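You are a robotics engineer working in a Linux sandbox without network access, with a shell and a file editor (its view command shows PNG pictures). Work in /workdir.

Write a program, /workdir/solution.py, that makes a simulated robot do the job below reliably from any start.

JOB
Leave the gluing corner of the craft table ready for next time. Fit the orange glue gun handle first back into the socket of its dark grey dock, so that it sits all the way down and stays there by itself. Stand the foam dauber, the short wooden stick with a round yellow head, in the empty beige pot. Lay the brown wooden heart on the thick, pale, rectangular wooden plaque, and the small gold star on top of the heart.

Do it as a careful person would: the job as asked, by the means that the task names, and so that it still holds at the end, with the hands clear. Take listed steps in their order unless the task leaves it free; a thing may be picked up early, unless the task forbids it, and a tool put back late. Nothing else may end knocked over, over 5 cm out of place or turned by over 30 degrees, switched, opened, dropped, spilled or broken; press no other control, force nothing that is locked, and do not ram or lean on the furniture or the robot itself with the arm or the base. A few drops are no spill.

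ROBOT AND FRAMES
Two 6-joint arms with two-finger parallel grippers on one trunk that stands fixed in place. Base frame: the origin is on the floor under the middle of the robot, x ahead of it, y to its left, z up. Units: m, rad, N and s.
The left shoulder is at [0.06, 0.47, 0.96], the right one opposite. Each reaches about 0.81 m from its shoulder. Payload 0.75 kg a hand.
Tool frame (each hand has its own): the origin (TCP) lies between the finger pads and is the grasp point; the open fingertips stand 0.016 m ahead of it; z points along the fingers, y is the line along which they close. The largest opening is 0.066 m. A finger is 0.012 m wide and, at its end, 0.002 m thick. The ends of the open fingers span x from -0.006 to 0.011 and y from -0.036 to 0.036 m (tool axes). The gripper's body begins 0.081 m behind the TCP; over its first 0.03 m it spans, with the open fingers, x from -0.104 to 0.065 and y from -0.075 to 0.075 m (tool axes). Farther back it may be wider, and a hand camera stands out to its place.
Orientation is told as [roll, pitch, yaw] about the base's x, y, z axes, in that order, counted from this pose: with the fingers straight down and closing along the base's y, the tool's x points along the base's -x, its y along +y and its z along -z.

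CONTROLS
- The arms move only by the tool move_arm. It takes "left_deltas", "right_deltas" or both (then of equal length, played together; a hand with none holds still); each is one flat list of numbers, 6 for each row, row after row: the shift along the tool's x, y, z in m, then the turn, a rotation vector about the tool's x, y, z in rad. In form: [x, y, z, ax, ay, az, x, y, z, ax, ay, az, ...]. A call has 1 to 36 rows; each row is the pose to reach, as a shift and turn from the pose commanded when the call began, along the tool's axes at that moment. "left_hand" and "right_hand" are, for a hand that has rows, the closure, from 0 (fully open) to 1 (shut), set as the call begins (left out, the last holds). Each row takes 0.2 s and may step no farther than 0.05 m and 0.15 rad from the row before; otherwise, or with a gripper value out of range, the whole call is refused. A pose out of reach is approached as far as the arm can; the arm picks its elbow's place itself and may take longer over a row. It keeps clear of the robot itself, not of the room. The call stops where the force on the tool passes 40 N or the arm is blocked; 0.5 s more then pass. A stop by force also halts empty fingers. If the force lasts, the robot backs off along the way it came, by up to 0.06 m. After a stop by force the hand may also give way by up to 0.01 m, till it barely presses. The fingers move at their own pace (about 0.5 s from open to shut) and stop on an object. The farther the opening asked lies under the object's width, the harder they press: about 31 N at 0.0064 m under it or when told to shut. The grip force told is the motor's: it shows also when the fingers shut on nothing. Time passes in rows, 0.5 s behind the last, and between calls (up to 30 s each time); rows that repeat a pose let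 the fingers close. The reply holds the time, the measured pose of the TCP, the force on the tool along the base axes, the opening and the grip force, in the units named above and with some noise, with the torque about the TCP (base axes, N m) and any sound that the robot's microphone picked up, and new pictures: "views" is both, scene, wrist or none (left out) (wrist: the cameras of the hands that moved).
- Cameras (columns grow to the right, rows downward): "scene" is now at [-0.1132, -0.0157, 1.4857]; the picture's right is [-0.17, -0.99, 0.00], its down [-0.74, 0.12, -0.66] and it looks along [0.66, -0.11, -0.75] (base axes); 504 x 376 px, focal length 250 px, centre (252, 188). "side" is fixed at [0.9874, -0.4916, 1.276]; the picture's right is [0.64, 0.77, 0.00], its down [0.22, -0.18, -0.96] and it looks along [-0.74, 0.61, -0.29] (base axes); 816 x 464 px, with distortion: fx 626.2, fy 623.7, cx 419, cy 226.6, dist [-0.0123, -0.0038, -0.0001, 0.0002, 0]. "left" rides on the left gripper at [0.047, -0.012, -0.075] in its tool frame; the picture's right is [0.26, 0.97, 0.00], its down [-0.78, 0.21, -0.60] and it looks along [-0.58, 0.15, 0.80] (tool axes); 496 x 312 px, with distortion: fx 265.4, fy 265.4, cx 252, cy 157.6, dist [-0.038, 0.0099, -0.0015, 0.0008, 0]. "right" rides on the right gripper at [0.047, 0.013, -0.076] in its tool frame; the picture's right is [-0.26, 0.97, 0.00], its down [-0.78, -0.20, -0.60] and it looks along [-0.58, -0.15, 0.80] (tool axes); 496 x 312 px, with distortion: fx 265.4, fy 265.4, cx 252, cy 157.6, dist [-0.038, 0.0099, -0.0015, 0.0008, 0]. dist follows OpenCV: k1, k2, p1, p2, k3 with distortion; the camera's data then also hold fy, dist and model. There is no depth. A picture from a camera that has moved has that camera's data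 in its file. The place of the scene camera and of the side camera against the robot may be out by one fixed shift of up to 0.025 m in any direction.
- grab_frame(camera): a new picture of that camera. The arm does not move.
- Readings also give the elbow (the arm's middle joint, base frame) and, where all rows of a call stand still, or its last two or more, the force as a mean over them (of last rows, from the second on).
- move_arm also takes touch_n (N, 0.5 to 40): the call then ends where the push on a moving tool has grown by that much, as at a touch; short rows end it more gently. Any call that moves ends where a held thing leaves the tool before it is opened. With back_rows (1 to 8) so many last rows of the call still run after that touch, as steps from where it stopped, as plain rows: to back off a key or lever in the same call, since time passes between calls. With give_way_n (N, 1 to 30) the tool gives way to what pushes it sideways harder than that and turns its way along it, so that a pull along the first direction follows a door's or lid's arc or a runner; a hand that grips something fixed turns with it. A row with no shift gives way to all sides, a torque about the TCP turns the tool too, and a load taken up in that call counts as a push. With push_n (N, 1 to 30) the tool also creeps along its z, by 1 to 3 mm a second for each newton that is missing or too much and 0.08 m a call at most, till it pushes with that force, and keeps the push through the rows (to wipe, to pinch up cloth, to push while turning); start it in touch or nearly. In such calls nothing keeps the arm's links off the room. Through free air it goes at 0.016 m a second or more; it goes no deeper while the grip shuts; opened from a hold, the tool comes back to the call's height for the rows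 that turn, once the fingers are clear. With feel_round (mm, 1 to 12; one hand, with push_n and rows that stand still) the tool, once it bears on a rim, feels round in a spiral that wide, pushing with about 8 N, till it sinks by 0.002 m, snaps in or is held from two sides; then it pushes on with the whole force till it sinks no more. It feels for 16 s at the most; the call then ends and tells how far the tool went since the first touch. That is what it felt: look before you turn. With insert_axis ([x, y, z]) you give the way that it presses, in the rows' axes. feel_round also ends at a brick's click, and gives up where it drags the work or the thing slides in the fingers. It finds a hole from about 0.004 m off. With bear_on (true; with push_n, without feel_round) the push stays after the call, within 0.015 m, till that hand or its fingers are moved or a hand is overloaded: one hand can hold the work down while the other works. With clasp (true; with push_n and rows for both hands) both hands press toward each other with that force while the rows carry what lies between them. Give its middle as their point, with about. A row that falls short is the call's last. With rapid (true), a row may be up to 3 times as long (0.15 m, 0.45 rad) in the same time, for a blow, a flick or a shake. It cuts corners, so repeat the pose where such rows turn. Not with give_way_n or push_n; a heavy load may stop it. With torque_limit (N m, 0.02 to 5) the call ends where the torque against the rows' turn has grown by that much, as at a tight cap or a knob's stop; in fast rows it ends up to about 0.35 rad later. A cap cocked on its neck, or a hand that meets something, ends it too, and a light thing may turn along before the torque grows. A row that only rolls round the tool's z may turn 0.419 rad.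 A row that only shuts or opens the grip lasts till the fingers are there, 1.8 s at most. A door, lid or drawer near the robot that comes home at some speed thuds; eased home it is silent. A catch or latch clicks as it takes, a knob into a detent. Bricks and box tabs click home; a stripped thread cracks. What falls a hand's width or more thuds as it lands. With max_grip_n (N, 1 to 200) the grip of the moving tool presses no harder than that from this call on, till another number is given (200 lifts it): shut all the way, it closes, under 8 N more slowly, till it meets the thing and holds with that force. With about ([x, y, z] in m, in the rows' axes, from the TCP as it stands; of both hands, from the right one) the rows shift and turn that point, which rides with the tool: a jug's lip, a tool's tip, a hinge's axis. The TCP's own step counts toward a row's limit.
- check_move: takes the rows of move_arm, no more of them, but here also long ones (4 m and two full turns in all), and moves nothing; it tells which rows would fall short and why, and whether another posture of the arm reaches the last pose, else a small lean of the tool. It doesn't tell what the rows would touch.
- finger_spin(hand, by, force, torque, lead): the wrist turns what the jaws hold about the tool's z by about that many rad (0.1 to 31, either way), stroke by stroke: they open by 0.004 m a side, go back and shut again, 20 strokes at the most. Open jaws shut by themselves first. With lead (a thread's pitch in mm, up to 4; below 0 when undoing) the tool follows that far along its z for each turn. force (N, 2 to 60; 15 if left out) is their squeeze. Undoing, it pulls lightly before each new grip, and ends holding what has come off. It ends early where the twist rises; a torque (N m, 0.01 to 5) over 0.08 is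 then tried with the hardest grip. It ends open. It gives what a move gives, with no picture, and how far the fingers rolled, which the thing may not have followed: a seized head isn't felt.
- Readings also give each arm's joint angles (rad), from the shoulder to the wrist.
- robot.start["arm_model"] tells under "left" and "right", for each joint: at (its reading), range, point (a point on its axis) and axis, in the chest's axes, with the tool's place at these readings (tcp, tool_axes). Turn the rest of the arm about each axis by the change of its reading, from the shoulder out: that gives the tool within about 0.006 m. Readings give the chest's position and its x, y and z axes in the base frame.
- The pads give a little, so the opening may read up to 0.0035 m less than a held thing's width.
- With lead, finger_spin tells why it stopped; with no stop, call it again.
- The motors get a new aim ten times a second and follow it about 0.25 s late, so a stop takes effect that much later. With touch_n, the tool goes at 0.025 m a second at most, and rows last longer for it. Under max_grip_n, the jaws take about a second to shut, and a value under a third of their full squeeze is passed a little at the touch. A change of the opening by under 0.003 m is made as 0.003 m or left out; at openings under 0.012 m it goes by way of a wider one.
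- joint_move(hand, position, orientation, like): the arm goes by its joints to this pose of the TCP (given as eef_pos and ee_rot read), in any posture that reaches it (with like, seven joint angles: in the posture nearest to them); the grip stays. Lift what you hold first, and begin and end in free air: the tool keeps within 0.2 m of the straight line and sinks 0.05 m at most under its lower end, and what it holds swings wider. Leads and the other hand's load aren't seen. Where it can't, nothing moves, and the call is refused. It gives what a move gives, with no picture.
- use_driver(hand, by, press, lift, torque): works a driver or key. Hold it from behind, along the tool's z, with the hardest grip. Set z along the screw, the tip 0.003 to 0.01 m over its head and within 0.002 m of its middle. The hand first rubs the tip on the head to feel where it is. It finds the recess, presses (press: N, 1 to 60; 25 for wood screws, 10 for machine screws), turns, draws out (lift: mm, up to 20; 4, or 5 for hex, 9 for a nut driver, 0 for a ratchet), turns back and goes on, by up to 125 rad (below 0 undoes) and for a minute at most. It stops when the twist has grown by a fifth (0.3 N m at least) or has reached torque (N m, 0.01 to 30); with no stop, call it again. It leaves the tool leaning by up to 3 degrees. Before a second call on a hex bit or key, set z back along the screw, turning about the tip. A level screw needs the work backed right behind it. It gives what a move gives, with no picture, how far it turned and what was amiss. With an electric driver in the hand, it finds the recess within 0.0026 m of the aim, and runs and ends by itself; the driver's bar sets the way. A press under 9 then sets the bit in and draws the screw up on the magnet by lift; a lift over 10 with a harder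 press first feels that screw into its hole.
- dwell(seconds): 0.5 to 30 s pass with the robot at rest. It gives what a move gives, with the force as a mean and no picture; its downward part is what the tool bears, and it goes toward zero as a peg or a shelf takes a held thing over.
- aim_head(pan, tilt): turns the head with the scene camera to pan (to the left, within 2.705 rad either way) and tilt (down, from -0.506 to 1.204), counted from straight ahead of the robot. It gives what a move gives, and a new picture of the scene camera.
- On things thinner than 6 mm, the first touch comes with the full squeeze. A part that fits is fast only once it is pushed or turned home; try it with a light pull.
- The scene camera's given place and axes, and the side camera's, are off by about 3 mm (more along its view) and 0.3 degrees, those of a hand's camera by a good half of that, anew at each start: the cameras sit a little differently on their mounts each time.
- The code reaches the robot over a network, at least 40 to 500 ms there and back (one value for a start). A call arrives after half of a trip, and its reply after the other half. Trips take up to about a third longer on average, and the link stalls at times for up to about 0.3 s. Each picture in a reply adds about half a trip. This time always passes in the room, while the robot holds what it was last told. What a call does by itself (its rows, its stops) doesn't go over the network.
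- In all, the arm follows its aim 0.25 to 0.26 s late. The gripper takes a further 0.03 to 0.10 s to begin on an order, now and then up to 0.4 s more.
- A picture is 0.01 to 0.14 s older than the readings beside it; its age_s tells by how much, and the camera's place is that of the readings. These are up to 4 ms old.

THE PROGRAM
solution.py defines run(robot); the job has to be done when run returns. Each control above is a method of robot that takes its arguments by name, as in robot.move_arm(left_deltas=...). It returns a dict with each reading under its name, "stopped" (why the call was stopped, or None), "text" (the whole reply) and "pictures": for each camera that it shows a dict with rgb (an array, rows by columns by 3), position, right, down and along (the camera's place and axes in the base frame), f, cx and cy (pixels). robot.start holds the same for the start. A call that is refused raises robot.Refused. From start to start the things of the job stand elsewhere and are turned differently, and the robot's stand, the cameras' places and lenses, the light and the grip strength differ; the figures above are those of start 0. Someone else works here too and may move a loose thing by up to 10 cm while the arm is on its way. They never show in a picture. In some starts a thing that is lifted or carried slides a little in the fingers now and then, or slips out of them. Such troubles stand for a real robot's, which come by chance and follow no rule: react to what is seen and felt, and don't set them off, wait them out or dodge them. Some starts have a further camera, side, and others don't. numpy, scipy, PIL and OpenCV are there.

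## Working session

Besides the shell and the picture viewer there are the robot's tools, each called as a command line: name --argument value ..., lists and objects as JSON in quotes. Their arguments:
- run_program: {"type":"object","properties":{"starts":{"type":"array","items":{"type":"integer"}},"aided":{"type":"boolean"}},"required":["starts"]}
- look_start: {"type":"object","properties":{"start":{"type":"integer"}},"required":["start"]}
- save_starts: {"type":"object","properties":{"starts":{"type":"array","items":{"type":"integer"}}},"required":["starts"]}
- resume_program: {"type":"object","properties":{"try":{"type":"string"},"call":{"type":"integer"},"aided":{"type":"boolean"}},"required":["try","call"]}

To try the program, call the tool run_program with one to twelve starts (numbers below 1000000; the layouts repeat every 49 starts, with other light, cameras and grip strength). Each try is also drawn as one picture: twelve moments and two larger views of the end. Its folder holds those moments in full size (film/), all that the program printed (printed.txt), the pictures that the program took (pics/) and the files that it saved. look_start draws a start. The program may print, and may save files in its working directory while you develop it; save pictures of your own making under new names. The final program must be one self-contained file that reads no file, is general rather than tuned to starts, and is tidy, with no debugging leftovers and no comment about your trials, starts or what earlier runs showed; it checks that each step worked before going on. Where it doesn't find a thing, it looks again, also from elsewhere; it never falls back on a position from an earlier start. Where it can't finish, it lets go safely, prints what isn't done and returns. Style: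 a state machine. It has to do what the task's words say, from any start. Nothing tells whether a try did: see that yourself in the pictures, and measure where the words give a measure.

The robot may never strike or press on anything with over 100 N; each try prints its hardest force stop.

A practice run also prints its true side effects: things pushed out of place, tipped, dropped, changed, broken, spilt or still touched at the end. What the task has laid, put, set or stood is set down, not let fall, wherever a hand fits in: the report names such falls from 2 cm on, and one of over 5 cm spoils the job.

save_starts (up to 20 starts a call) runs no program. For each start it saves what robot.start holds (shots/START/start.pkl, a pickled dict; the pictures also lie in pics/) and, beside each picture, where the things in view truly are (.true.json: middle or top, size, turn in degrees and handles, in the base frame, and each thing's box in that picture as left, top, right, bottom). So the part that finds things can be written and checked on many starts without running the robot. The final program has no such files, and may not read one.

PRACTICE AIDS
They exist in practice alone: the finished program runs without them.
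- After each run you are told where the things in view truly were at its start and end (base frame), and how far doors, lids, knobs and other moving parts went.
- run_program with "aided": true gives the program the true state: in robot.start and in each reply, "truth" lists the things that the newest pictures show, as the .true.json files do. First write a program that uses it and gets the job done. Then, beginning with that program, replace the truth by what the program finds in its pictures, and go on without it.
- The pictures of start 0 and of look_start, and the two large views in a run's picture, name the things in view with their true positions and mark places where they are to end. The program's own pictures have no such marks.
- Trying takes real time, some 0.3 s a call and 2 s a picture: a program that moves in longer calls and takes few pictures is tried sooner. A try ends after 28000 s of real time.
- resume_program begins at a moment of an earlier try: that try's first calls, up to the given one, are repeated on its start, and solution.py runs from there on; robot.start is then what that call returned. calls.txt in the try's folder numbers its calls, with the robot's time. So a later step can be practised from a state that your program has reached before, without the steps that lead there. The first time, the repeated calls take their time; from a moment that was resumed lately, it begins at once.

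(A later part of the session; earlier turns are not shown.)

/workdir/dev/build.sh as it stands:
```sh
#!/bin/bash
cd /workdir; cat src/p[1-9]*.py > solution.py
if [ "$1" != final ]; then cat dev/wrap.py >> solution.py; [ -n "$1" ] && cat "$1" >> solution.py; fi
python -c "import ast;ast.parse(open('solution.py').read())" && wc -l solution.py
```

```bash
cd /workdir; dev/build.sh; cat src/p1_geometry.py src/p2_shapes.py
```

```text
2082 solution.py
"""Tidies the gluing corner: gun into its dock, dauber into its pot, heart on the plaque, star on the heart.

The things are found by matching their known shapes to the edges and colours in the pictures.
One Kalman filter holds their poses together with the errors of the arms and cameras.
A state machine (class Job) takes the steps in order and checks each by touch and by sight.
"""
import copy
import enum
import itertools
import math
from collections import Counter, namedtuple

import cv2
import numpy as np
from numpy.linalg import inv, norm
from scipy.spatial import ConvexHull, cKDTree
from scipy.spatial.transform import Rotation

# ---------------------------------------------------------------------------------- geometry

X, Y, Z = np.eye(3)
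DEG = math.pi / 180
TABLE = 0.86                                # height of the craft table
WORK_AREA = ((0.24, -0.38), (0.76, 0.38))   # the part of it that lies before the robot
SIDES = ('left', 'right')
OTHER = {'left': 'right', 'right': 'left'}


def unit(v):
    return v / np.maximum(norm(v, axis=-1, keepdims=True), 1e-12)


def turn(vector):
    """The pose that turns by a rotation vector."""
    T = np.eye(4)
    T[:3, :3] = cv2.Rodrigues(np.array(vector, float))[0]
    return T


def shift(vector):
    T = np.eye(4)
    T[:3, 3] = vector
    return T


def apply(T, points):
    return np.asarray(points) @ T[:3, :3].T + T[:3, 3]


def nudge(T, step):
    """T shifted by step[:3] and turned about its own origin by step[3:], in its parent's axes."""
    out = turn(step[3:]) @ T
    out[:3, 3] = T[:3, 3] + step[:3]
    return out


def difference(A, B):
    """The step that nudges pose B into pose A."""
    R = A[:3, :3] @ B[:3, :3].T
    axis = np.array([R[2, 1] - R[1, 2], R[0, 2] - R[2, 0], R[1, 0] - R[0, 1]]) / 2
    sine = norm(axis)
    angle = math.atan2(sine, (np.trace(R) - 1) / 2)
    return np.concatenate([A[:3, 3] - B[:3, 3], axis * angle / max(sine, 1e-12)])


def cheaper(*options):
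    """Of several pairs of cost and choice, the first with the lowest cost."""
    return min(options, key=lambda option: option[0])


def grid(low, high, step):
    """Points at height zero that cover a rectangle."""
    xs, ys = (np.arange(a, b + 1e-9, step) for a, b in zip(low, high))
    return np.array([(x, y, 0.0) for x in xs for y in ys])


def corners(low, high):
    return np.array(list(itertools.product(*zip(low, high))), float)


def circle(axis, count):
    """Unit vectors spread round an axis."""
    u = X if abs(axis[2]) > 0.9 else Z
    angles = (np.arange(count) + 0.5) * 2 * math.pi / count
    return np.outer(np.cos(angles), u) + np.outer(np.sin(angles), np.cross(axis, u))


class Solids:
    """A union of convex bodies, each given by its corners."""

    def __init__(self, bodies, spacing=0.008):
        planes = [np.unique(ConvexHull(body).equations.round(7), axis=0) for body in bodies]
        self.first = np.cumsum([0] + [len(p) for p in planes[:-1]])
        self.normals, self.offsets = np.hsplit(np.concatenate(planes), [3])
        self.frames = [self._frame(body, p, spacing) for body, p in zip(bodies, planes)]
        self.points = np.concatenate(self.frames)
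        self.corners = np.concatenate(bodies)

    @staticmethod
    def _frame(body, planes, spacing):
        """Points along the edges of one body."""
        on_plane = np.abs(body @ planes[:, :3].T + planes[:, 3]) < 1e-6
        points = [body]
        for i, j in itertools.combinations(range(len(body)), 2):
            if (on_plane[i] & on_plane[j]).sum() >= 2:
                points.append(np.linspace(body[i], body[j], int(norm(body[i] - body[j]) / spacing) + 2)[1:-1])
        return np.concatenate(points)

    def gaps(self, points):
        """How far each of the points stays outside, at least; negative inside."""
        return np.maximum.reduceat(self.normals @ points.T + self.offsets, self.first).min(0)

    def gap(self, points):
        return self.gaps(points).min() if len(points) else 1.0

    def hides(self, eye, points, margin=-0.0008):
        """Which of the points lie behind a body, grown by the margin, as seen from the eye."""
        length = norm(eye - points, axis=1)
        rate = self.normals @ unit(eye - points).T
        cut = -(self.normals @ points.T + self.offsets - margin) / np.where(abs(rate) < 1e-9, 1e-9, rate)
        enter = np.maximum.reduceat(np.where(rate <= -1e-9, cut, 0.002), self.first)
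        leave = np.minimum.reduceat(np.where(rate > -1e-9, cut, length), self.first)
        return (np.maximum(enter, 0.002) < leave).any(0)


# ---------------------------------------------------------------------------------- the arms

SHOULDER = {'left': np.array([0.06, 0.47, 0.96]), 'right': np.array([0.06, -0.47, 0.96])}
UPPER_ARM, FOREARM, HAND = np.array([0.0595, 0, 0.3]), 0.3, 0.1997
FINGERS_DOWN = turn(math.pi * Y)
OPEN = 0.066
PARKED = np.array([0, -0.28, 1.40, 0, 2.02, 0])
JOINT_LIMITS = np.array([(-1.9, -1.0, 0.74, -2.2, 0.40, -2.78), (1.9, 1.08, 2.40, 2.2, 2.03, 2.78)])
JOINT_COMFORT = np.array([(-1.6, -0.7, 1.12, -1.9, 0.70, -2.48), (1.6, 0.78, 2.10, 1.9, 1.73, 2.48)])
STRETCHED = 0.95   # with the elbow straighter than this, the joints' friction alone may read as a force stop

UPPER_ARM_BODY = Solids([corners((-0.035, -0.045, 0.05), (0.035, 0.045, 0.3)),
                         corners((-0.035, -0.05, 0.26), (0.09, 0.05, 0.335))], 0.03)
FOREARM_BODY = Solids([corners((-0.03, -0.045, -0.03), (0.03, 0.045, 0.19)),
                       corners((-0.035, -0.04, 0.19), (0.035, 0.04, 0.325))], 0.03)
HAND_BODY = Solids([corners((-0.030, -0.076, -0.098), (0.036, 0.076, -0.068)),
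                    corners((-0.106, -0.030, -0.137), (-0.030, 0.030, -0.086)),
                    corners((0.036, -0.027, -0.097), (0.067, 0.027, -0.068)),
                    corners((-0.036, -0.036, -0.225), (0.036, 0.036, -0.098))], 0.015)
FINGER_TIP = np.array([(0.0083, 0, 0.016), (-0.0017, 0, 0.016)])
FINGER_ROOT = np.array([(0.0244, 0, -0.042), (-0.0225, 0, -0.042)])
FINGER_FACE = np.vstack([np.linspace(*FINGER_TIP, 20), *np.linspace(FINGER_TIP, FINGER_ROOT, 60)])
FINGER_BODY = Solids([np.vstack([FINGER_TIP, FINGER_TIP + 0.0025 * Y, FINGER_ROOT + 0.0058 * Y,
                                 [(0.0198, 0.0272, -0.042), (-0.0170, 0.0272, -0.042)]]),
                      corners((-0.026, 0.0058, -0.070), (0.026, 0.028, -0.042)),
                      corners((0.026, 0.0058, -0.070), (0.034, 0.022, -0.052))], 0.004)


def link_poses(side, q):
    """The poses of upper arm, forearm and tool at the joint angles q."""
    upper = shift(SHOULDER[side]) @ turn(q[0] * Z) @ turn(q[1] * Y)
    fore = upper @ shift(UPPER_ARM) @ turn(q[2] * Y)
    tool = fore @ shift(FOREARM * Z) @ turn(q[3] * Z) @ turn(q[4] * Y) @ turn(q[5] * Z) @ shift(HAND * Z)
    return upper, fore, tool


def tool_pose(side, q):
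    return link_poses(side, q)[2]


def joint_angles(side, T):
    """The joint angles, elbow up, for one tool pose or an array of them."""
    wrist = T[..., :3, 3] - HAND * T[..., :3, 2] - SHOULDER[side]
    upper, offset = norm(UPPER_ARM), math.atan2(UPPER_ARM[0], UPPER_ARM[2])
    bend = np.arccos(np.clip(((wrist ** 2).sum(-1) - upper ** 2 - FOREARM ** 2) / (2 * upper * FOREARM), -1, 1))
    waist = np.arctan2(wrist[..., 1], wrist[..., 0])
    lean = (np.arctan2(norm(wrist[..., :2], axis=-1), wrist[..., 2])
            - np.arctan2(FOREARM * np.sin(bend), upper + FOREARM * np.cos(bend)))
    cw, sw, cp, sp = (f(a)[..., None] for a in (waist, lean + bend) for f in (np.cos, np.sin))
    ahead, across = cw * T[..., 0, :3] + sw * T[..., 1, :3], cw * T[..., 1, :3] - sw * T[..., 0, :3]
    below, along = cp * ahead - sp * T[..., 2, :3], sp * ahead + cp * T[..., 2, :3]
    return np.stack([waist, lean - offset, bend + offset, np.arctan2(across[..., 2], below[..., 2]),
                     np.arccos(np.clip(along[..., 2], -1, 1)), np.arctan2(along[..., 1], -along[..., 0])], -1)


def strain(side, T, slack=0.0):
    """The cost of tool poses for the arm; infinite near the limits of its joints, less so with slack (rad)."""
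    q = joint_angles(side, T)
    inside = ((q >= JOINT_LIMITS[0] - slack) & (q <= JOINT_LIMITS[1] + slack)).all(-1)
    outside_comfort = (q - np.clip(q, *JOINT_COMFORT)) / 0.3
    stretch = np.maximum(STRETCHED - q[..., 2], 0) / 0.07
    return np.where(inside, outside_comfort ** 2 @ [1, 1, 1.5, 1, 1, 1] + stretch ** 2, np.inf)


def finger_poses(tool, opening):
    """The poses of both fingers; the second is the mirror image of the first."""
    return [tool @ np.diag([1, sign, 1, 1]) @ shift(opening / 2 * Y) for sign in (1, -1)]


def arm_parts(side, q, opening):
    """Pairs of body and pose that make up an arm, the fingers last."""
    upper, fore, tool = link_poses(side, q)
    return [(UPPER_ARM_BODY, upper), (FOREARM_BODY, fore), (HAND_BODY, tool),
            *((FINGER_BODY, T) for T in finger_poses(tool, opening))]


# ---------------------------------------------------------------------------------- the things

# Ranges of log brightness, log red/green and log green/blue, each against the table's colour.
COLOURS = {
    'orange': ((-0.85, 0.15), (0.16, 0.95), (0.14, 0.90)),
    'black': ((-2.50, -0.75), (-0.25, 0.35), (-0.45, 0.20)),
    'grey': ((-1.50, -0.12), (-0.22, 0.14), (-0.45, 0.02)),
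    'yellow': ((-0.80, 0.20), (-0.10, 0.40), (0.33, 1.40)),
    'gold': ((-0.80, 0.25), (-0.10, 0.50), (0.23, 1.40)),
    'beige': ((-0.90, 0.10), (0.02, 0.45), (0.05, 0.58)),
    'shade': ((-2.20, -0.35), (0.02, 0.45), (-0.08, 0.45)),
    'brown': ((-0.95, -0.08), (0.15, 0.65), (-0.08, 0.30)),
    'plain': ((-1.60, 0.30), (-0.25, 0.65), (-0.45, 0.16)),
    'pale': ((-0.25, 0.20), (-0.06, 0.10), (-0.10, 0.14)),
}
SMOOTH, CREASE, TUBE = range(3)


class Shape:
    """A thing's bodies, sample points on its edges, and spots of known colour.

    An edge sample has a direction, the normals of the two faces that meet there and a radius of rounding.
    """

    def __init__(self, symmetry=1):
        self.symmetry = symmetry
        self.rests = [np.eye(4)]
        self._bodies, self._edges, self._spots = [], [], []

    def line(self, a, b, normal1, normal2, count, radius=0.0, kind=CREASE):
        for u in (np.arange(count) + 0.5) / max(count, 1):
            self._edges.append(np.r_[a + (b - a) * u, unit(b - a), normal1, normal2, radius, kind])

    def ring(self, centre, axis, size, count, radius=0.0, kind=SMOOTH, facing=1):
        for out in circle(axis, count):
            self._edges.append(np.r_[centre + (size - radius) * out - radius * axis, np.cross(axis, out),
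                                     axis, facing * out, radius, kind])

    def box(self, low, high, counts=(0, 0, 0), radius=0.0, kind=SMOOTH):
        low, high = np.array(low), np.array(high)
        self._bodies.append(corners(low + 0.2 * radius, high - 0.2 * radius))
        half = np.diag((high - low) / 2 - radius)
        for k, a, b in itertools.product(range(3), (-1, 1), (-1, 1)):
            u, v = a * half[k - 1], b * half[k - 2]
            middle = (low + high) / 2 + u + v
            self.line(middle - half[k], middle + half[k], unit(u), unit(v), counts[k], radius, kind)

    def rod(self, a, b, size, count=0, rim=(0, 0), radius=0.001):
        a, b = np.array(a), np.array(b)
        axis = unit(b - a)
        self._bodies.append(np.vstack([end + size * circle(axis, 12) for end in (a, b)]))
        for sign, end, samples in zip((-1, 1), (a, b), rim):
            self.line(a, b, sign * axis, 0 * axis, count, size, TUBE)
            self.ring(end, sign * axis, size, samples, radius)

    def outline(self, points, top, spacing, bottom=None):
        """The upper, and maybe the lower, edges of a wall that runs anticlockwise through the points."""
        for a, b in zip(points, np.roll(points, -1, 0)):
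            out, count = np.cross(unit(b - a), Z), math.ceil(norm(b - a) / spacing)
            self.line(a + top * Z, b + top * Z, Z, out, count)
            if bottom is not None:
                self.line(a + bottom * Z, b + bottom * Z, -Z, out, count, kind=SMOOTH)

    def slab(self, points, top):
        self._bodies.append(np.vstack([points, points + top * Z]))

    def spots(self, colour, points, depth=0.0):
        """Points that show in this colour; they lie up to depth under the surface."""
        self._spots += [np.r_[point, depth, list(COLOURS).index(colour)] for point in points]

    def finish(self):
        edges, spots = np.array(self._edges), np.array(self._spots)
        self.point, self.along, self.normal1, self.normal2 = np.hsplit(edges[:, :12], 4)
        self.radius, self.kind = edges[:, 12], edges[:, 13]
        self.spot, self.spot_depth, self.spot_colour = spots[:, :3], spots[:, 3], spots[:, 4].astype(int)
        self.solids = Solids(self._bodies)
        self.height = self.solids.corners[:, 2].max()
        self.is_flat = self.height < 0.02
        self.extent = norm(self.solids.points[:, :2], axis=1).max()
        return self

    def contour(self, eye):
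        """The points and directions of the edges that face the eye."""
        sight = unit(eye - self.point)
        a, b = (self.normal1 * sight).sum(1), (self.normal2 * sight).sum(1)
        tube, crease = self.kind == TUBE, (self.kind == CREASE) & (a > 0) & (b > 0)
        between, out = unit(self.normal1 + self.normal2), unit(np.cross(self.along, sight))
        out *= np.sign((np.where(tube[:, None], self.along, out) * between).sum(1))[:, None]
        points = self.point + self.radius[:, None] * np.where(crease[:, None], between, out)
        shown = tube | crease | (a * b < 0)
        return points[shown], self.along[shown]


def rectangle(x0, x1, half_width):
    return np.array([(x0, -half_width, 0), (x1, -half_width, 0), (x1, half_width, 0), (x0, half_width, 0)])


BARREL_HEIGHT, BARREL_RADIUS = 0.1186, 0.0188
SOCKET_FLOOR, SOCKET_RIM = 0.016, 0.042
POT_FLOOR, POT_RIM = 0.004, 0.080
HEART_TOP, PLAQUE_TOP, STAR_TOP = 0.010, 0.014, 0.004
HALF_HEART = np.array([(0, -34.4, 0), (35.9, 4.2, 0), (37.4, 8, 0), (38.3, 12.5, 0), (37.6, 16.8, 0), (30.6, 29.6, 0),
                       (26.2, 33.1, 0), (21, 34.6, 0), (15.5, 33.3, 0), (0, 23, 0)]) / 1000


def gun_shape():
    """Origin under the middle of the foot, x toward the nozzle."""
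    shape, z = Shape(), BARREL_HEIGHT
    shape.box((-0.025, -0.015, 0), (0.025, 0.015, 0.030), (8, 6, 4), 0.003)
    shape.box((-0.0186, -0.0128, 0.028), (0.0168, 0.0128, z), (0, 0, 12), 0.007)
    shape.rod((-0.0398, 0, z), (0.0703, 0, z), BARREL_RADIUS, 16, (24, 24), 0.003)
    shape.box((0.027, -0.006, 0.060), (0.036, 0.006, 0.100))
    shape.rod((0.070, 0, z - 0.003), (0.084, 0, z - 0.003), 0.011)
    shape.rod((0.084, 0, z - 0.004), (0.098, 0, z - 0.004), 0.006)
    shape.rod((-0.085, 0, z), (-0.040, 0, z), 0.0055)
    on_axis = np.linspace((-0.03, 0, z), (0.06, 0, z), 12)
    shape.spots('orange', on_axis + 0.011 * np.tile(circle(X, 4), (3, 1)), 0.035)
    shape.spots('orange', [(0, 0, h) for h in np.linspace(0.045, 0.09, 4)], 0.03)
    shape.spots('black', [(x, y, 0.015) for x in (-0.017, 0, 0.017) for y in (-0.007, 0.007)], 0.025)
    shape.rests += [shift(0.015 * Z) @ turn(sign * 88 * DEG * X) for sign in (1, -1)]
    return shape.finish()


def dock_shape():
    """Origin on the table under the middle of the socket, x toward the drip pad."""
    shape = Shape()
    shape.box((-0.0615, -0.0603, 0), (0.1403, 0.0603, 0.0115), (20, 12, 0), 0.003)
    shape.box((-0.0322, -0.0218, 0.004), (0.0322, 0.0218, SOCKET_RIM), (8, 6, 4), 0.003)
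    shape.box((0.045, -0.053, 0.010), (0.075, -0.030, 0.026))
    shape.outline(rectangle(-0.0295, 0.0295, 0.019)[::-1], SOCKET_RIM, 0.007)
    shape.outline(rectangle(0.067, 0.130, 0.030), 0.015, 0.008)
    shape.spots('orange', grid((0.08, -0.018), (0.12, 0.018), 0.018) + 0.015 * Z)
    shape.spots('grey', [(x, y, 0.013) for x in (-0.05, -0.01, 0.03, 0.09, 0.125) for y in (-0.046, 0.046)])
    shape.spots('black', [(x, 0, SOCKET_RIM) for x in (-0.015, 0, 0.015)])
    return shape.finish()


def dauber_shape():
    shape = Shape(symmetry=0)
    shape.rod((0, 0, 0), (0, 0, 0.0214), 0.0177, 4, (24, 24), 0.002)
    shape.rod((0, 0, 0.0214), (0, 0, 0.100), 0.0076, 16, (0, 12))
    shape.spots('yellow', 0.011 * circle(Z, 8) + 0.011 * Z, 0.022)
    shape.spots('beige', [h * Z for h in np.linspace(0.04, 0.094, 6)], 0.025)
    shape.rests.append(shift(0.0177 * Z) @ turn(97 * DEG * Y))
    return shape.finish()


def pot_shape():
    shape = Shape(symmetry=0)
    shape.rod((0, 0, 0), (0, 0, POT_RIM), 0.0274, 10, (0, 24))
    shape.ring(0 * Z, -Z, 0.0259, 24, 0.001)
    shape.ring(POT_RIM * Z, Z, 0.0243, 32, kind=CREASE, facing=-1)
    shape.spots('shade', 0.013 * circle(Z, 6) + POT_RIM * Z)
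    shape.spots('beige', np.vstack([0.022 * circle(Z, 8) + h * Z for h in (0.015, 0.035)]), 0.012)
    return shape.finish()


def heart_shape():
    """The y axis points from the tip to the notch."""
    shape = Shape()
    shape.outline(np.vstack([HALF_HEART, HALF_HEART[-2:0:-1] * (-1, 1, 1)]), HEART_TOP, 0.005, bottom=0)
    for half in (HALF_HEART, HALF_HEART * (-1, 1, 1)):
        shape.slab(half, HEART_TOP)
        shape.spots('brown', 0.7 * np.vstack([half[[1, 4, 6]], np.linspace(half[0], half[1], 4)[:3]]) + HEART_TOP * Z)
    return shape.finish()


def plaque_shape():
    shape = Shape(symmetry=2)
    shape.box((-0.0546, -0.0422, 0), (0.0546, 0.0422, PLAQUE_TOP), (16, 12, 0), 0.001, CREASE)
    shape.spots('pale', grid((-0.045, -0.03), (0.045, 0.03), 0.03) + PLAQUE_TOP * Z)
    return shape.finish()


def star_shape():
    """One of the five tips points along y."""
    shape = Shape(symmetry=5)
    angles = np.radians(90 + 36 * np.arange(10))
    points = np.c_[np.cos(angles), np.sin(angles), 0 * angles] * np.tile([0.0192, 0.0087], 5)[:, None]
    shape.outline(points, STAR_TOP, 0.005, bottom=0)
    for k in range(0, 10, 2):
        shape.slab(np.array([points[k - 1], points[k], points[k + 1], -0.3 * points[k]]), STAR_TOP)
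    shape.spots('gold', np.vstack([0.35 * points[::2], 0 * Z]) + STAR_TOP * Z)
    shape.spots('plain', 2.3 * points[1::2] + STAR_TOP * Z)
    return shape.finish()


SHAPES = {'dock': dock_shape(), 'gun': gun_shape(), 'heart': heart_shape(), 'pot': pot_shape(),
          'dauber': dauber_shape(), 'plaque': plaque_shape(), 'star': star_shape()}

# A step puts a thing on a support, with its origin at seat in the support's frame. On its way there it
# passes a rim of that height over the seat, and it counts as done within play of the seat.
Step = namedtuple('Step', 'thing support seat rim play words')
STEPS = (
    Step('gun', 'dock', SOCKET_FLOOR * Z, SOCKET_RIM - SOCKET_FLOOR, 0.008, 'the glue gun in its dock'),
    Step('dauber', 'pot', POT_FLOOR * Z, POT_RIM - POT_FLOOR, 0.018, 'the foam dauber in the pot'),
    Step('heart', 'plaque', PLAQUE_TOP * Z, 0.0, 0.014, 'the heart on the plaque'),
    Step('star', 'heart', HEART_TOP * Z + 0.002 * Y, 0.0, 0.011, 'the star on the heart'),
)
HOVER = 0.022   # how far over the rim a thing arrives
CONTAINER = {step.thing: step.support for step in STEPS if step.rim}
# What else than the table a thing may be found on, and how high.
BEARERS = {'gun': [('dock', SOCKET_FLOOR), ('dock', 0.012)],
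           'dauber': [('pot', POT_FLOOR), ('dock', 0.012)],
           'heart': [('plaque', PLAQUE_TOP), ('dock', 0.012)],
           'star': [('heart', HEART_TOP), ('plaque', PLAQUE_TOP), ('dock', 0.012)]}

# The table's fittings, in the dock's frame: the corner of its top, the racks with cards and seals,
# and the spaces of the tall tools and of the dock's cord.
CORNER = Solids([corners((-0.14, -0.21, -1), (0.32, 0.30, 1))], 1.0)
RACKS = [corners((-0.3, -0.2, -0.1), (0.045, -0.075, 0.016)), corners((0.11, -0.195, -0.1), (0.29, -0.145, 0.016))]
FITTINGS = Solids(RACKS + [corners((-0.6, -1.0, -0.1), (0.36, -0.33, 0.25)),
                           corners((-0.5, -0.1, -0.1), (-0.08, 0.1, 0.11))], 1.0)

# ---------------------------------------------------------------------------------- grasps

# Tool poses in a thing's frame, their costs, and the shifts from which the fingers slide in level;
# the openings to come and to go with; the range of widths that a good hold reads; and the squeeze.
Grasps = namedtuple('Grasps', 'poses costs entries opening release widths force')
PAD = np.array([0.003, 0, 0.004])


def pinch(heading, tilt, flip):
    """The tool pointing down, its tip swung by tilt toward the heading, and maybe turned half round."""
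    return turn(heading * Z) @ turn(-tilt * Y) @ FINGERS_DOWN @ turn(flip * math.pi * Z)


def flat_pinch(point, heading, tilt, flip, thickness):
    """A pinch of a flat thing, and how far its fingers reach back and ahead of the point within that thickness.

    The lowest corners of the fingertips are at the height of the point.
    """
    tool = pinch(heading, tilt, flip)
    face = apply(tool, FINGER_FACE)
    lowest = face[:, 2].min()
    along = face[face[:, 2] < lowest + thickness] @ (math.cos(heading), math.sin(heading), 0)
    return shift(point - lowest * Z) @ tool, along.min(), along.max()


def gun_grasps():
    """Across the barrel, with the shut fingers clear of handle and trigger."""
    keep_off = Solids([SHAPES['gun'].solids.frames[k] for k in (1, 3)], 1.0)
    for x, pitch, roll, flip in itertools.product(np.arange(-0.03, 0.061, 0.01), range(-70, 71, 10),
                                                  range(-72, 73, 12), (0, 1)):
        tool = shift((x, 0, BARREL_HEIGHT)) @ turn(roll * DEG * X) @ pinch(0, pitch * DEG, flip) @ shift(-PAD + 0.002 * Z)
        if all(keep_off.gap(apply(T, FINGER_FACE)) > 0 for T in finger_poses(tool, 2 * BARREL_RADIUS)):
            yield tool, ((x - 0.01) / 0.03) ** 2 + (pitch / 55) ** 2 + min((roll / 30) ** 2, 3) + 0.3 * flip, 0 * X


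def dauber_grasps():
    """Across the stick near its end."""
    for heading, tilt, flip in itertools.product(range(0, 360, 15), (0, 10, 20, 30, 40, 50, 60, 70, 80), (0, 1)):
        yield (shift(0.088 * Z) @ pinch(heading * DEG, tilt * DEG, flip) @ shift(-PAD - 0.002 * Z),
               ((tilt - 10) / 35) ** 2 + 0.6 * flip, 0 * X)


def heart_grasps():
    """The heart is as wide as the fingers open. They take the slim wedge between a lobe and the side opposite."""
    for sign, tilt, flip in itertools.product((1, -1), range(-35, 46, 5), (0, 1)):
        heading, middle = (90 + 35 * sign) * DEG, (0.0078 * sign, 0.0039, 0.0015)
        tool, _, ahead = flat_pinch(middle, heading, tilt * DEG, flip, 0.008)
        inward, leftward, _ = turn(heading * Z)[:3, :3].T
        yield (shift(-ahead * inward) @ tool, ((tilt - 10) / 22) ** 2 + 0.5 * flip,
               -0.022 * inward + 0.002 * sign * leftward)


def star_grasps():
    """Across the star, square to one of its tips, where it is narrowest to the touch."""
    for heading, tilt, flip in itertools.product(range(18, 360, 36), range(-40, 41, 5), (0, 1)):
        tool, back, ahead = flat_pinch(0 * Z, 0, tilt * DEG, flip, 0.003)
        yield turn(heading * DEG * Z) @ shift(-(back + ahead) / 2 * X) @ tool, (tilt / 15) ** 2 + 0.5 * flip, 0 * X


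def entry_pose(name, thing, tool):
    """The pose at which the open fingers come down beside a thing, to hold it with the tool at the given pose."""
    grasps, grasp = GRASPS[name], inv(thing) @ tool
    nearest = norm(grasps.poses[:, :3, :3] - grasp[:3, :3], axis=(1, 2)).argmin()
    return shift(thing[:3, :3] @ grasps.entries[nearest]) @ tool


def grasp_set(name, candidates, opening, *rest):
    """Those of the candidates in which the open hand is clear of the thing itself."""
    points = SHAPES[name].solids.points
    kept = [(tool, cost, entry) for tool, cost, entry in candidates
            if HAND_BODY.gap(apply(inv(tool), points)) > 0.007
            and all(FINGER_BODY.gap(apply(inv(T), points - entry)) > 0.0025 for T in finger_poses(tool, opening))]
    return Grasps(*(np.array(column) for column in zip(*kept)), opening, *rest)


GRASPS = {'gun': grasp_set('gun', gun_grasps(), OPEN, OPEN, (0.028, 0.044), 200),
          'dauber': grasp_set('dauber', dauber_grasps(), 0.058, 0.034, (0.008, 0.020), 200),
          'heart': grasp_set('heart', heart_grasps(), OPEN, OPEN, (0.050, 0.067), 20),
          'star': grasp_set('star', star_grasps(), 0.054, 0.044, (0.022, 0.037), 200)}
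```

```bash
cd /workdir; cat src/p3_pictures.py
```

```text
# ---------------------------------------------------------------------------------- pictures

ORIENTATIONS = 8


class View:
    """One picture as from a pinhole camera. World.prepare sets its pose and what the robot hides."""

    def __init__(self, camera, picture):
        self.camera = camera
        self.focal = np.array([picture['f'], picture.get('fy', picture['f'])], float)
        self.centre = np.array([picture['cx'], picture['cy']], float) - 0.5
        rgb = np.ascontiguousarray(picture['rgb'][..., :3])
        if 'dist' in picture:
            matrix = np.array([[self.focal[0], 0, self.centre[0]], [0, self.focal[1], self.centre[1]], [0, 0, 1]])
            rgb = cv2.undistort(rgb, matrix, np.array(picture['dist'], float))
        self.size = np.array(rgb.shape[1::-1])
        self.rgb = cv2.GaussianBlur(rgb.astype(np.float32), (0, 0), 0.5)
        self.image = cv2.GaussianBlur(np.sqrt(rgb.astype(np.float32) / 255), (0, 0), 0.6)
        self.given = shift(picture['position'])
        self.given[:3, :3] = Rotation.from_matrix(np.c_[picture['right'], picture['down'], picture['along']]).as_matrix()
        self.pose = self.given
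        self.blocked = np.zeros(rgb.shape[:2], np.uint8)
        self.table_colour, self.grain = np.median(self.rgb, (0, 1)), 0.003
        self._maps = {}

    @property
    def eye(self):
        return self.pose[:3, 3]

    def local(self, points):
        return (points - self.eye) @ self.pose[:3, :3]

    def project(self, points):
        local = self.local(points)
        pixels = local[..., :2] / np.maximum(local[..., 2:], 0.005) * self.focal + self.centre
        return np.where(local[..., 2:] > 0.005, pixels, -999.0)

    def pixel_size(self, point):
        return max(self.local(point)[2], 0.03) / self.focal[0]

    def across(self, points, directions):
        """For edges: their normals in the picture, and how far they move along these per metre of shift."""
        local = self.local(points)
        rates = np.eye(2, 3) - local[:, :2, None] / local[:, None, 2:] * Z
        rates = (rates * self.focal[:, None] / local[:, None, 2:]) @ self.pose[:3, :3].T
        normals = unit(np.einsum('nij,nj->ni', rates, directions))[:, ::-1] * (1, -1)
        return normals, np.einsum('ni,nij->nj', normals, rates)

    @staticmethod
    def at(image, pixels):
        if pixels.size == 0:
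            return np.zeros(pixels.shape[:-1] + image.shape[2:])
        flat = pixels.astype(np.float32).reshape(len(pixels), -1, 2)
        values = cv2.remap(image, flat, None, cv2.INTER_LINEAR, borderMode=cv2.BORDER_REPLICATE)
        return values.reshape(pixels.shape[:-1] + image.shape[2:])

    def shows(self, points):
        """Which points fall into the picture and beside the robot."""
        pixels = self.project(points)
        columns, rows = np.clip(pixels + 0.5, 0, self.size - 1).astype(int).T
        return ((pixels > 3) & (pixels < self.size - 4)).all(1) & (self.blocked[rows, columns] == 0)

    def block(self, points, margin):
        """Marks the part of the picture that a convex body covers, with a margin in pixels."""
        pixels = self.project(points[self.local(points)[:, 2] > 0.008])
        if len(pixels) > 2:
            hull = cv2.convexHull(np.round(pixels).astype(np.int32))
            cv2.fillConvexPoly(self.blocked, hull, 255)
            cv2.polylines(self.blocked, [hull], True, 255, int(2 * margin + 1))

    def fork(self):
        """A copy in which more can be blocked."""
        twin = copy.copy(self)
        twin.blocked, twin._maps = self.blocked.copy(), {}
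        return twin

    def sample_table(self, points, earlier):
        """Takes the table's colour and the strength of its grain from points on it, or else from an earlier view."""
        pixels = self.project(points)
        if len(pixels) >= 40:
            colours = self.at(self.rgb, pixels)
            self.table_colour = np.median(colours[colours[:, 1] >= np.percentile(colours[:, 1], 30)], 0)
            step = self.at(self.image, pixels + 0.35) - self.at(self.image, pixels - 0.35)
            self.grain = float(np.clip(np.percentile(norm(step, axis=1), 35), 0.002, 0.008))
        elif earlier:
            self.table_colour, self.grain = earlier
        self._maps = {}
        return self.table_colour, self.grain

    def find_edges(self, pixels, normals, reach):
        """The offsets along the normals, and the strengths, of the likeliest edges within reach."""
        steps = np.arange(-reach - 1, reach + 1.01, 0.5)
        lines = pixels[:, None] + steps[:, None] * normals[:, None]
        along = (normals[:, ::-1] * (1, -1))[:, None]
        profile = sum(self.at(self.image, lines + k * along) for k in (-1, 0, 1)) / 3
        slope = norm(profile[:, 2:] - profile[:, :-2], axis=2)
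        before, middle, after, steps = slope[:, :-2], slope[:, 1:-1], slope[:, 2:], steps[2:-2]
        merit = (middle >= before) * (middle >= after) * np.sqrt(middle) * np.exp(-(steps / reach) ** 2)
        best = np.arange(len(pixels)), merit.argmax(1)
        bend = np.minimum(before[best] - 2 * middle[best] + after[best], -1e-6)
        offsets = steps[best[1]] + np.clip(0.25 * (before[best] - after[best]) / bend, -0.5, 0.5)
        return offsets, np.where(merit[best] > 0, middle[best], 0)

    def sureness(self, strengths):
        """From 0 to 1: how far edges of these strengths stand out from the grain."""
        return strengths ** 2 / (strengths ** 2 + (3 * self.grain) ** 2)

    def _framed(self, maps, neutral):
        maps = np.where(self.blocked == 0, np.array(maps, np.float32), np.float32(neutral))
        maps[:, [0, -1], :] = maps[:, :, [0, -1]] = neutral
        return maps

    def edge_maps(self, tolerance):
        """For each orientation: how surely an edge lies within the tolerance (pixels) of each pixel."""
        if tolerance not in self._maps:
            dx, dy = (cv2.Sobel(self.image, cv2.CV_32F, k, 1 - k, scale=1 / 8) for k in (1, 0))
            angles = np.arange(ORIENTATIONS) * math.pi / ORIENTATIONS
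            slopes = np.array([norm(dx * math.cos(a) + dy * math.sin(a), axis=2) for a in angles])
            slopes = np.maximum(slopes - 1.4 * np.roll(slopes, ORIENTATIONS // 2, 0), 0) * (self.blocked == 0)
            disc = cv2.getStructuringElement(cv2.MORPH_ELLIPSE, (2 * (tolerance // 2) + 1,) * 2)
            self._maps[tolerance] = self._framed(
                [cv2.GaussianBlur(cv2.dilate(s / (s + 4 * self.grain), disc), (0, 0), 0.3 + 0.35 * tolerance)
                 for s in slopes.astype(np.float32)], 0.15)
        return self._maps[tolerance]

    def colour_maps(self):
        """For each of COLOURS: how well each pixel fits it."""
        if 'colours' not in self._maps:
            red, green, blue = np.log((self.rgb + 12) / (self.table_colour + 12)).transpose(2, 0, 1)
            measures = ((red, 0.15), (red - green, 0.05), (green - blue, 0.07))
            self._maps['colours'] = self._framed(
                [np.exp(-sum(((value - np.clip(value, *bounds)) / soft) ** 2
                             for (value, soft), bounds in zip(measures, ranges))) for ranges in COLOURS.values()], 0.35)
        return self._maps['colours']

    def mean_of(self, maps, layers, points, offsets):
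        """For each offset: the mean that the maps hold at the points shifted by it, each point in its own layer."""
        local = self.local(points).T.astype(np.float32)[:, None] + (offsets @ self.pose[:3, :3]).T.astype(np.float32)[..., None]
        depth = np.maximum(local[2], np.float32(0.005))
        column, row = (np.clip(local[k] / depth * np.float32(self.focal[k]) + np.float32(self.centre[k] + 0.5),
                               0, self.size[k] - 1).astype(np.int32) for k in (0, 1))
        return maps.ravel()[(layers * self.size[1] + row) * self.size[0] + column].mean(1)

    def colour_fit(self, spots, colours, offsets):
        """For each offset: how well the spots, shifted by it, show all of their colours."""
        fits = [self.mean_of(self.colour_maps(), colour, spots[colours == colour], offsets) for colour in set(colours)]
        return np.prod(fits, 0) ** (1 / len(fits))

    def edge_layers(self, points, directions):
        normals = self.across(points, directions)[0]
        return np.round(np.arctan2(normals[:, 1], normals[:, 0]) * ORIENTATIONS / math.pi).astype(int) % ORIENTATIONS

    def match(self, name, pose, offsets, tolerance):
        """How well a thing fits the picture when its pose is shifted by each of the offsets."""
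        shape = SHAPES[name]
        colour = self.colour_fit(apply(pose, shape.spot), shape.spot_colour, offsets)
        scores = np.zeros(len(offsets))
        likely = np.flatnonzero(colour > 0.42)
        tiles = np.floor(offsets[likely] / 0.12) @ (1, 100, 10000)
        for tile in np.unique(tiles):
            group = likely[tiles == tile]
            middle = offsets[group].mean(0)
            eye = apply(inv(pose), self.eye - middle)
            points, directions = shape.contour(eye)
            keep = np.flatnonzero(~shape.solids.hides(eye, points))
            if len(keep) < 8:
                continue
            keep = keep[::len(keep) // 70 + 1]
            points, directions = apply(pose, points[keep]), directions[keep] @ pose[:3, :3].T
            layers = self.edge_layers(points + middle, directions)
            edges = self.mean_of(self.edge_maps(tolerance), layers, points, offsets[group])
            scores[group] = (0.15 + edges) * colour[group] ** (2 if name == 'star' else 0.7)
        return scores

    def candidates(self, name, poses, offsets, count):
        """The best-fitting distinct poses among all of the poses, each shifted by all of the offsets."""
        tolerance = int(np.clip(round(0.003 / self.pixel_size(poses[0][:3, 3] + offsets.mean(0))), 1, 7))
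        found = []
        for pose in poses:
            scores = self.match(name, pose, offsets, tolerance)
            for _ in range(3):
                k = scores.argmax()
                if scores[k] > 0.2:
                    found.append((scores[k], shift(offsets[k]) @ pose))
                scores[norm(offsets - offsets[k], axis=1) < 0.012] = 0
        distinct = []
        for _, pose in sorted(found, key=lambda item: -item[0]):
            steps = [difference(pose, other) for other in distinct]
            if len(distinct) < count and all(norm(step[:3]) > 0.008 or norm(step[3:]) > 0.3 for step in steps):
                distinct.append(pose)
        return distinct


def resting_poses(name, height, rest):
    """A thing that rests this way at the origin of a surface of this height, in all of its turns."""
    shape = SHAPES[name]
    period = 2 * math.pi if rest[2, 2] < 0.9 else 2 * math.pi / shape.symmetry if shape.symmetry else 0.01
    yaws = np.linspace(0, period, math.ceil(period * max(shape.extent, 0.03) / 0.006), endpoint=False)
    return [shift(height * Z) @ turn(yaw * Z) @ rest for yaw in yaws]
```

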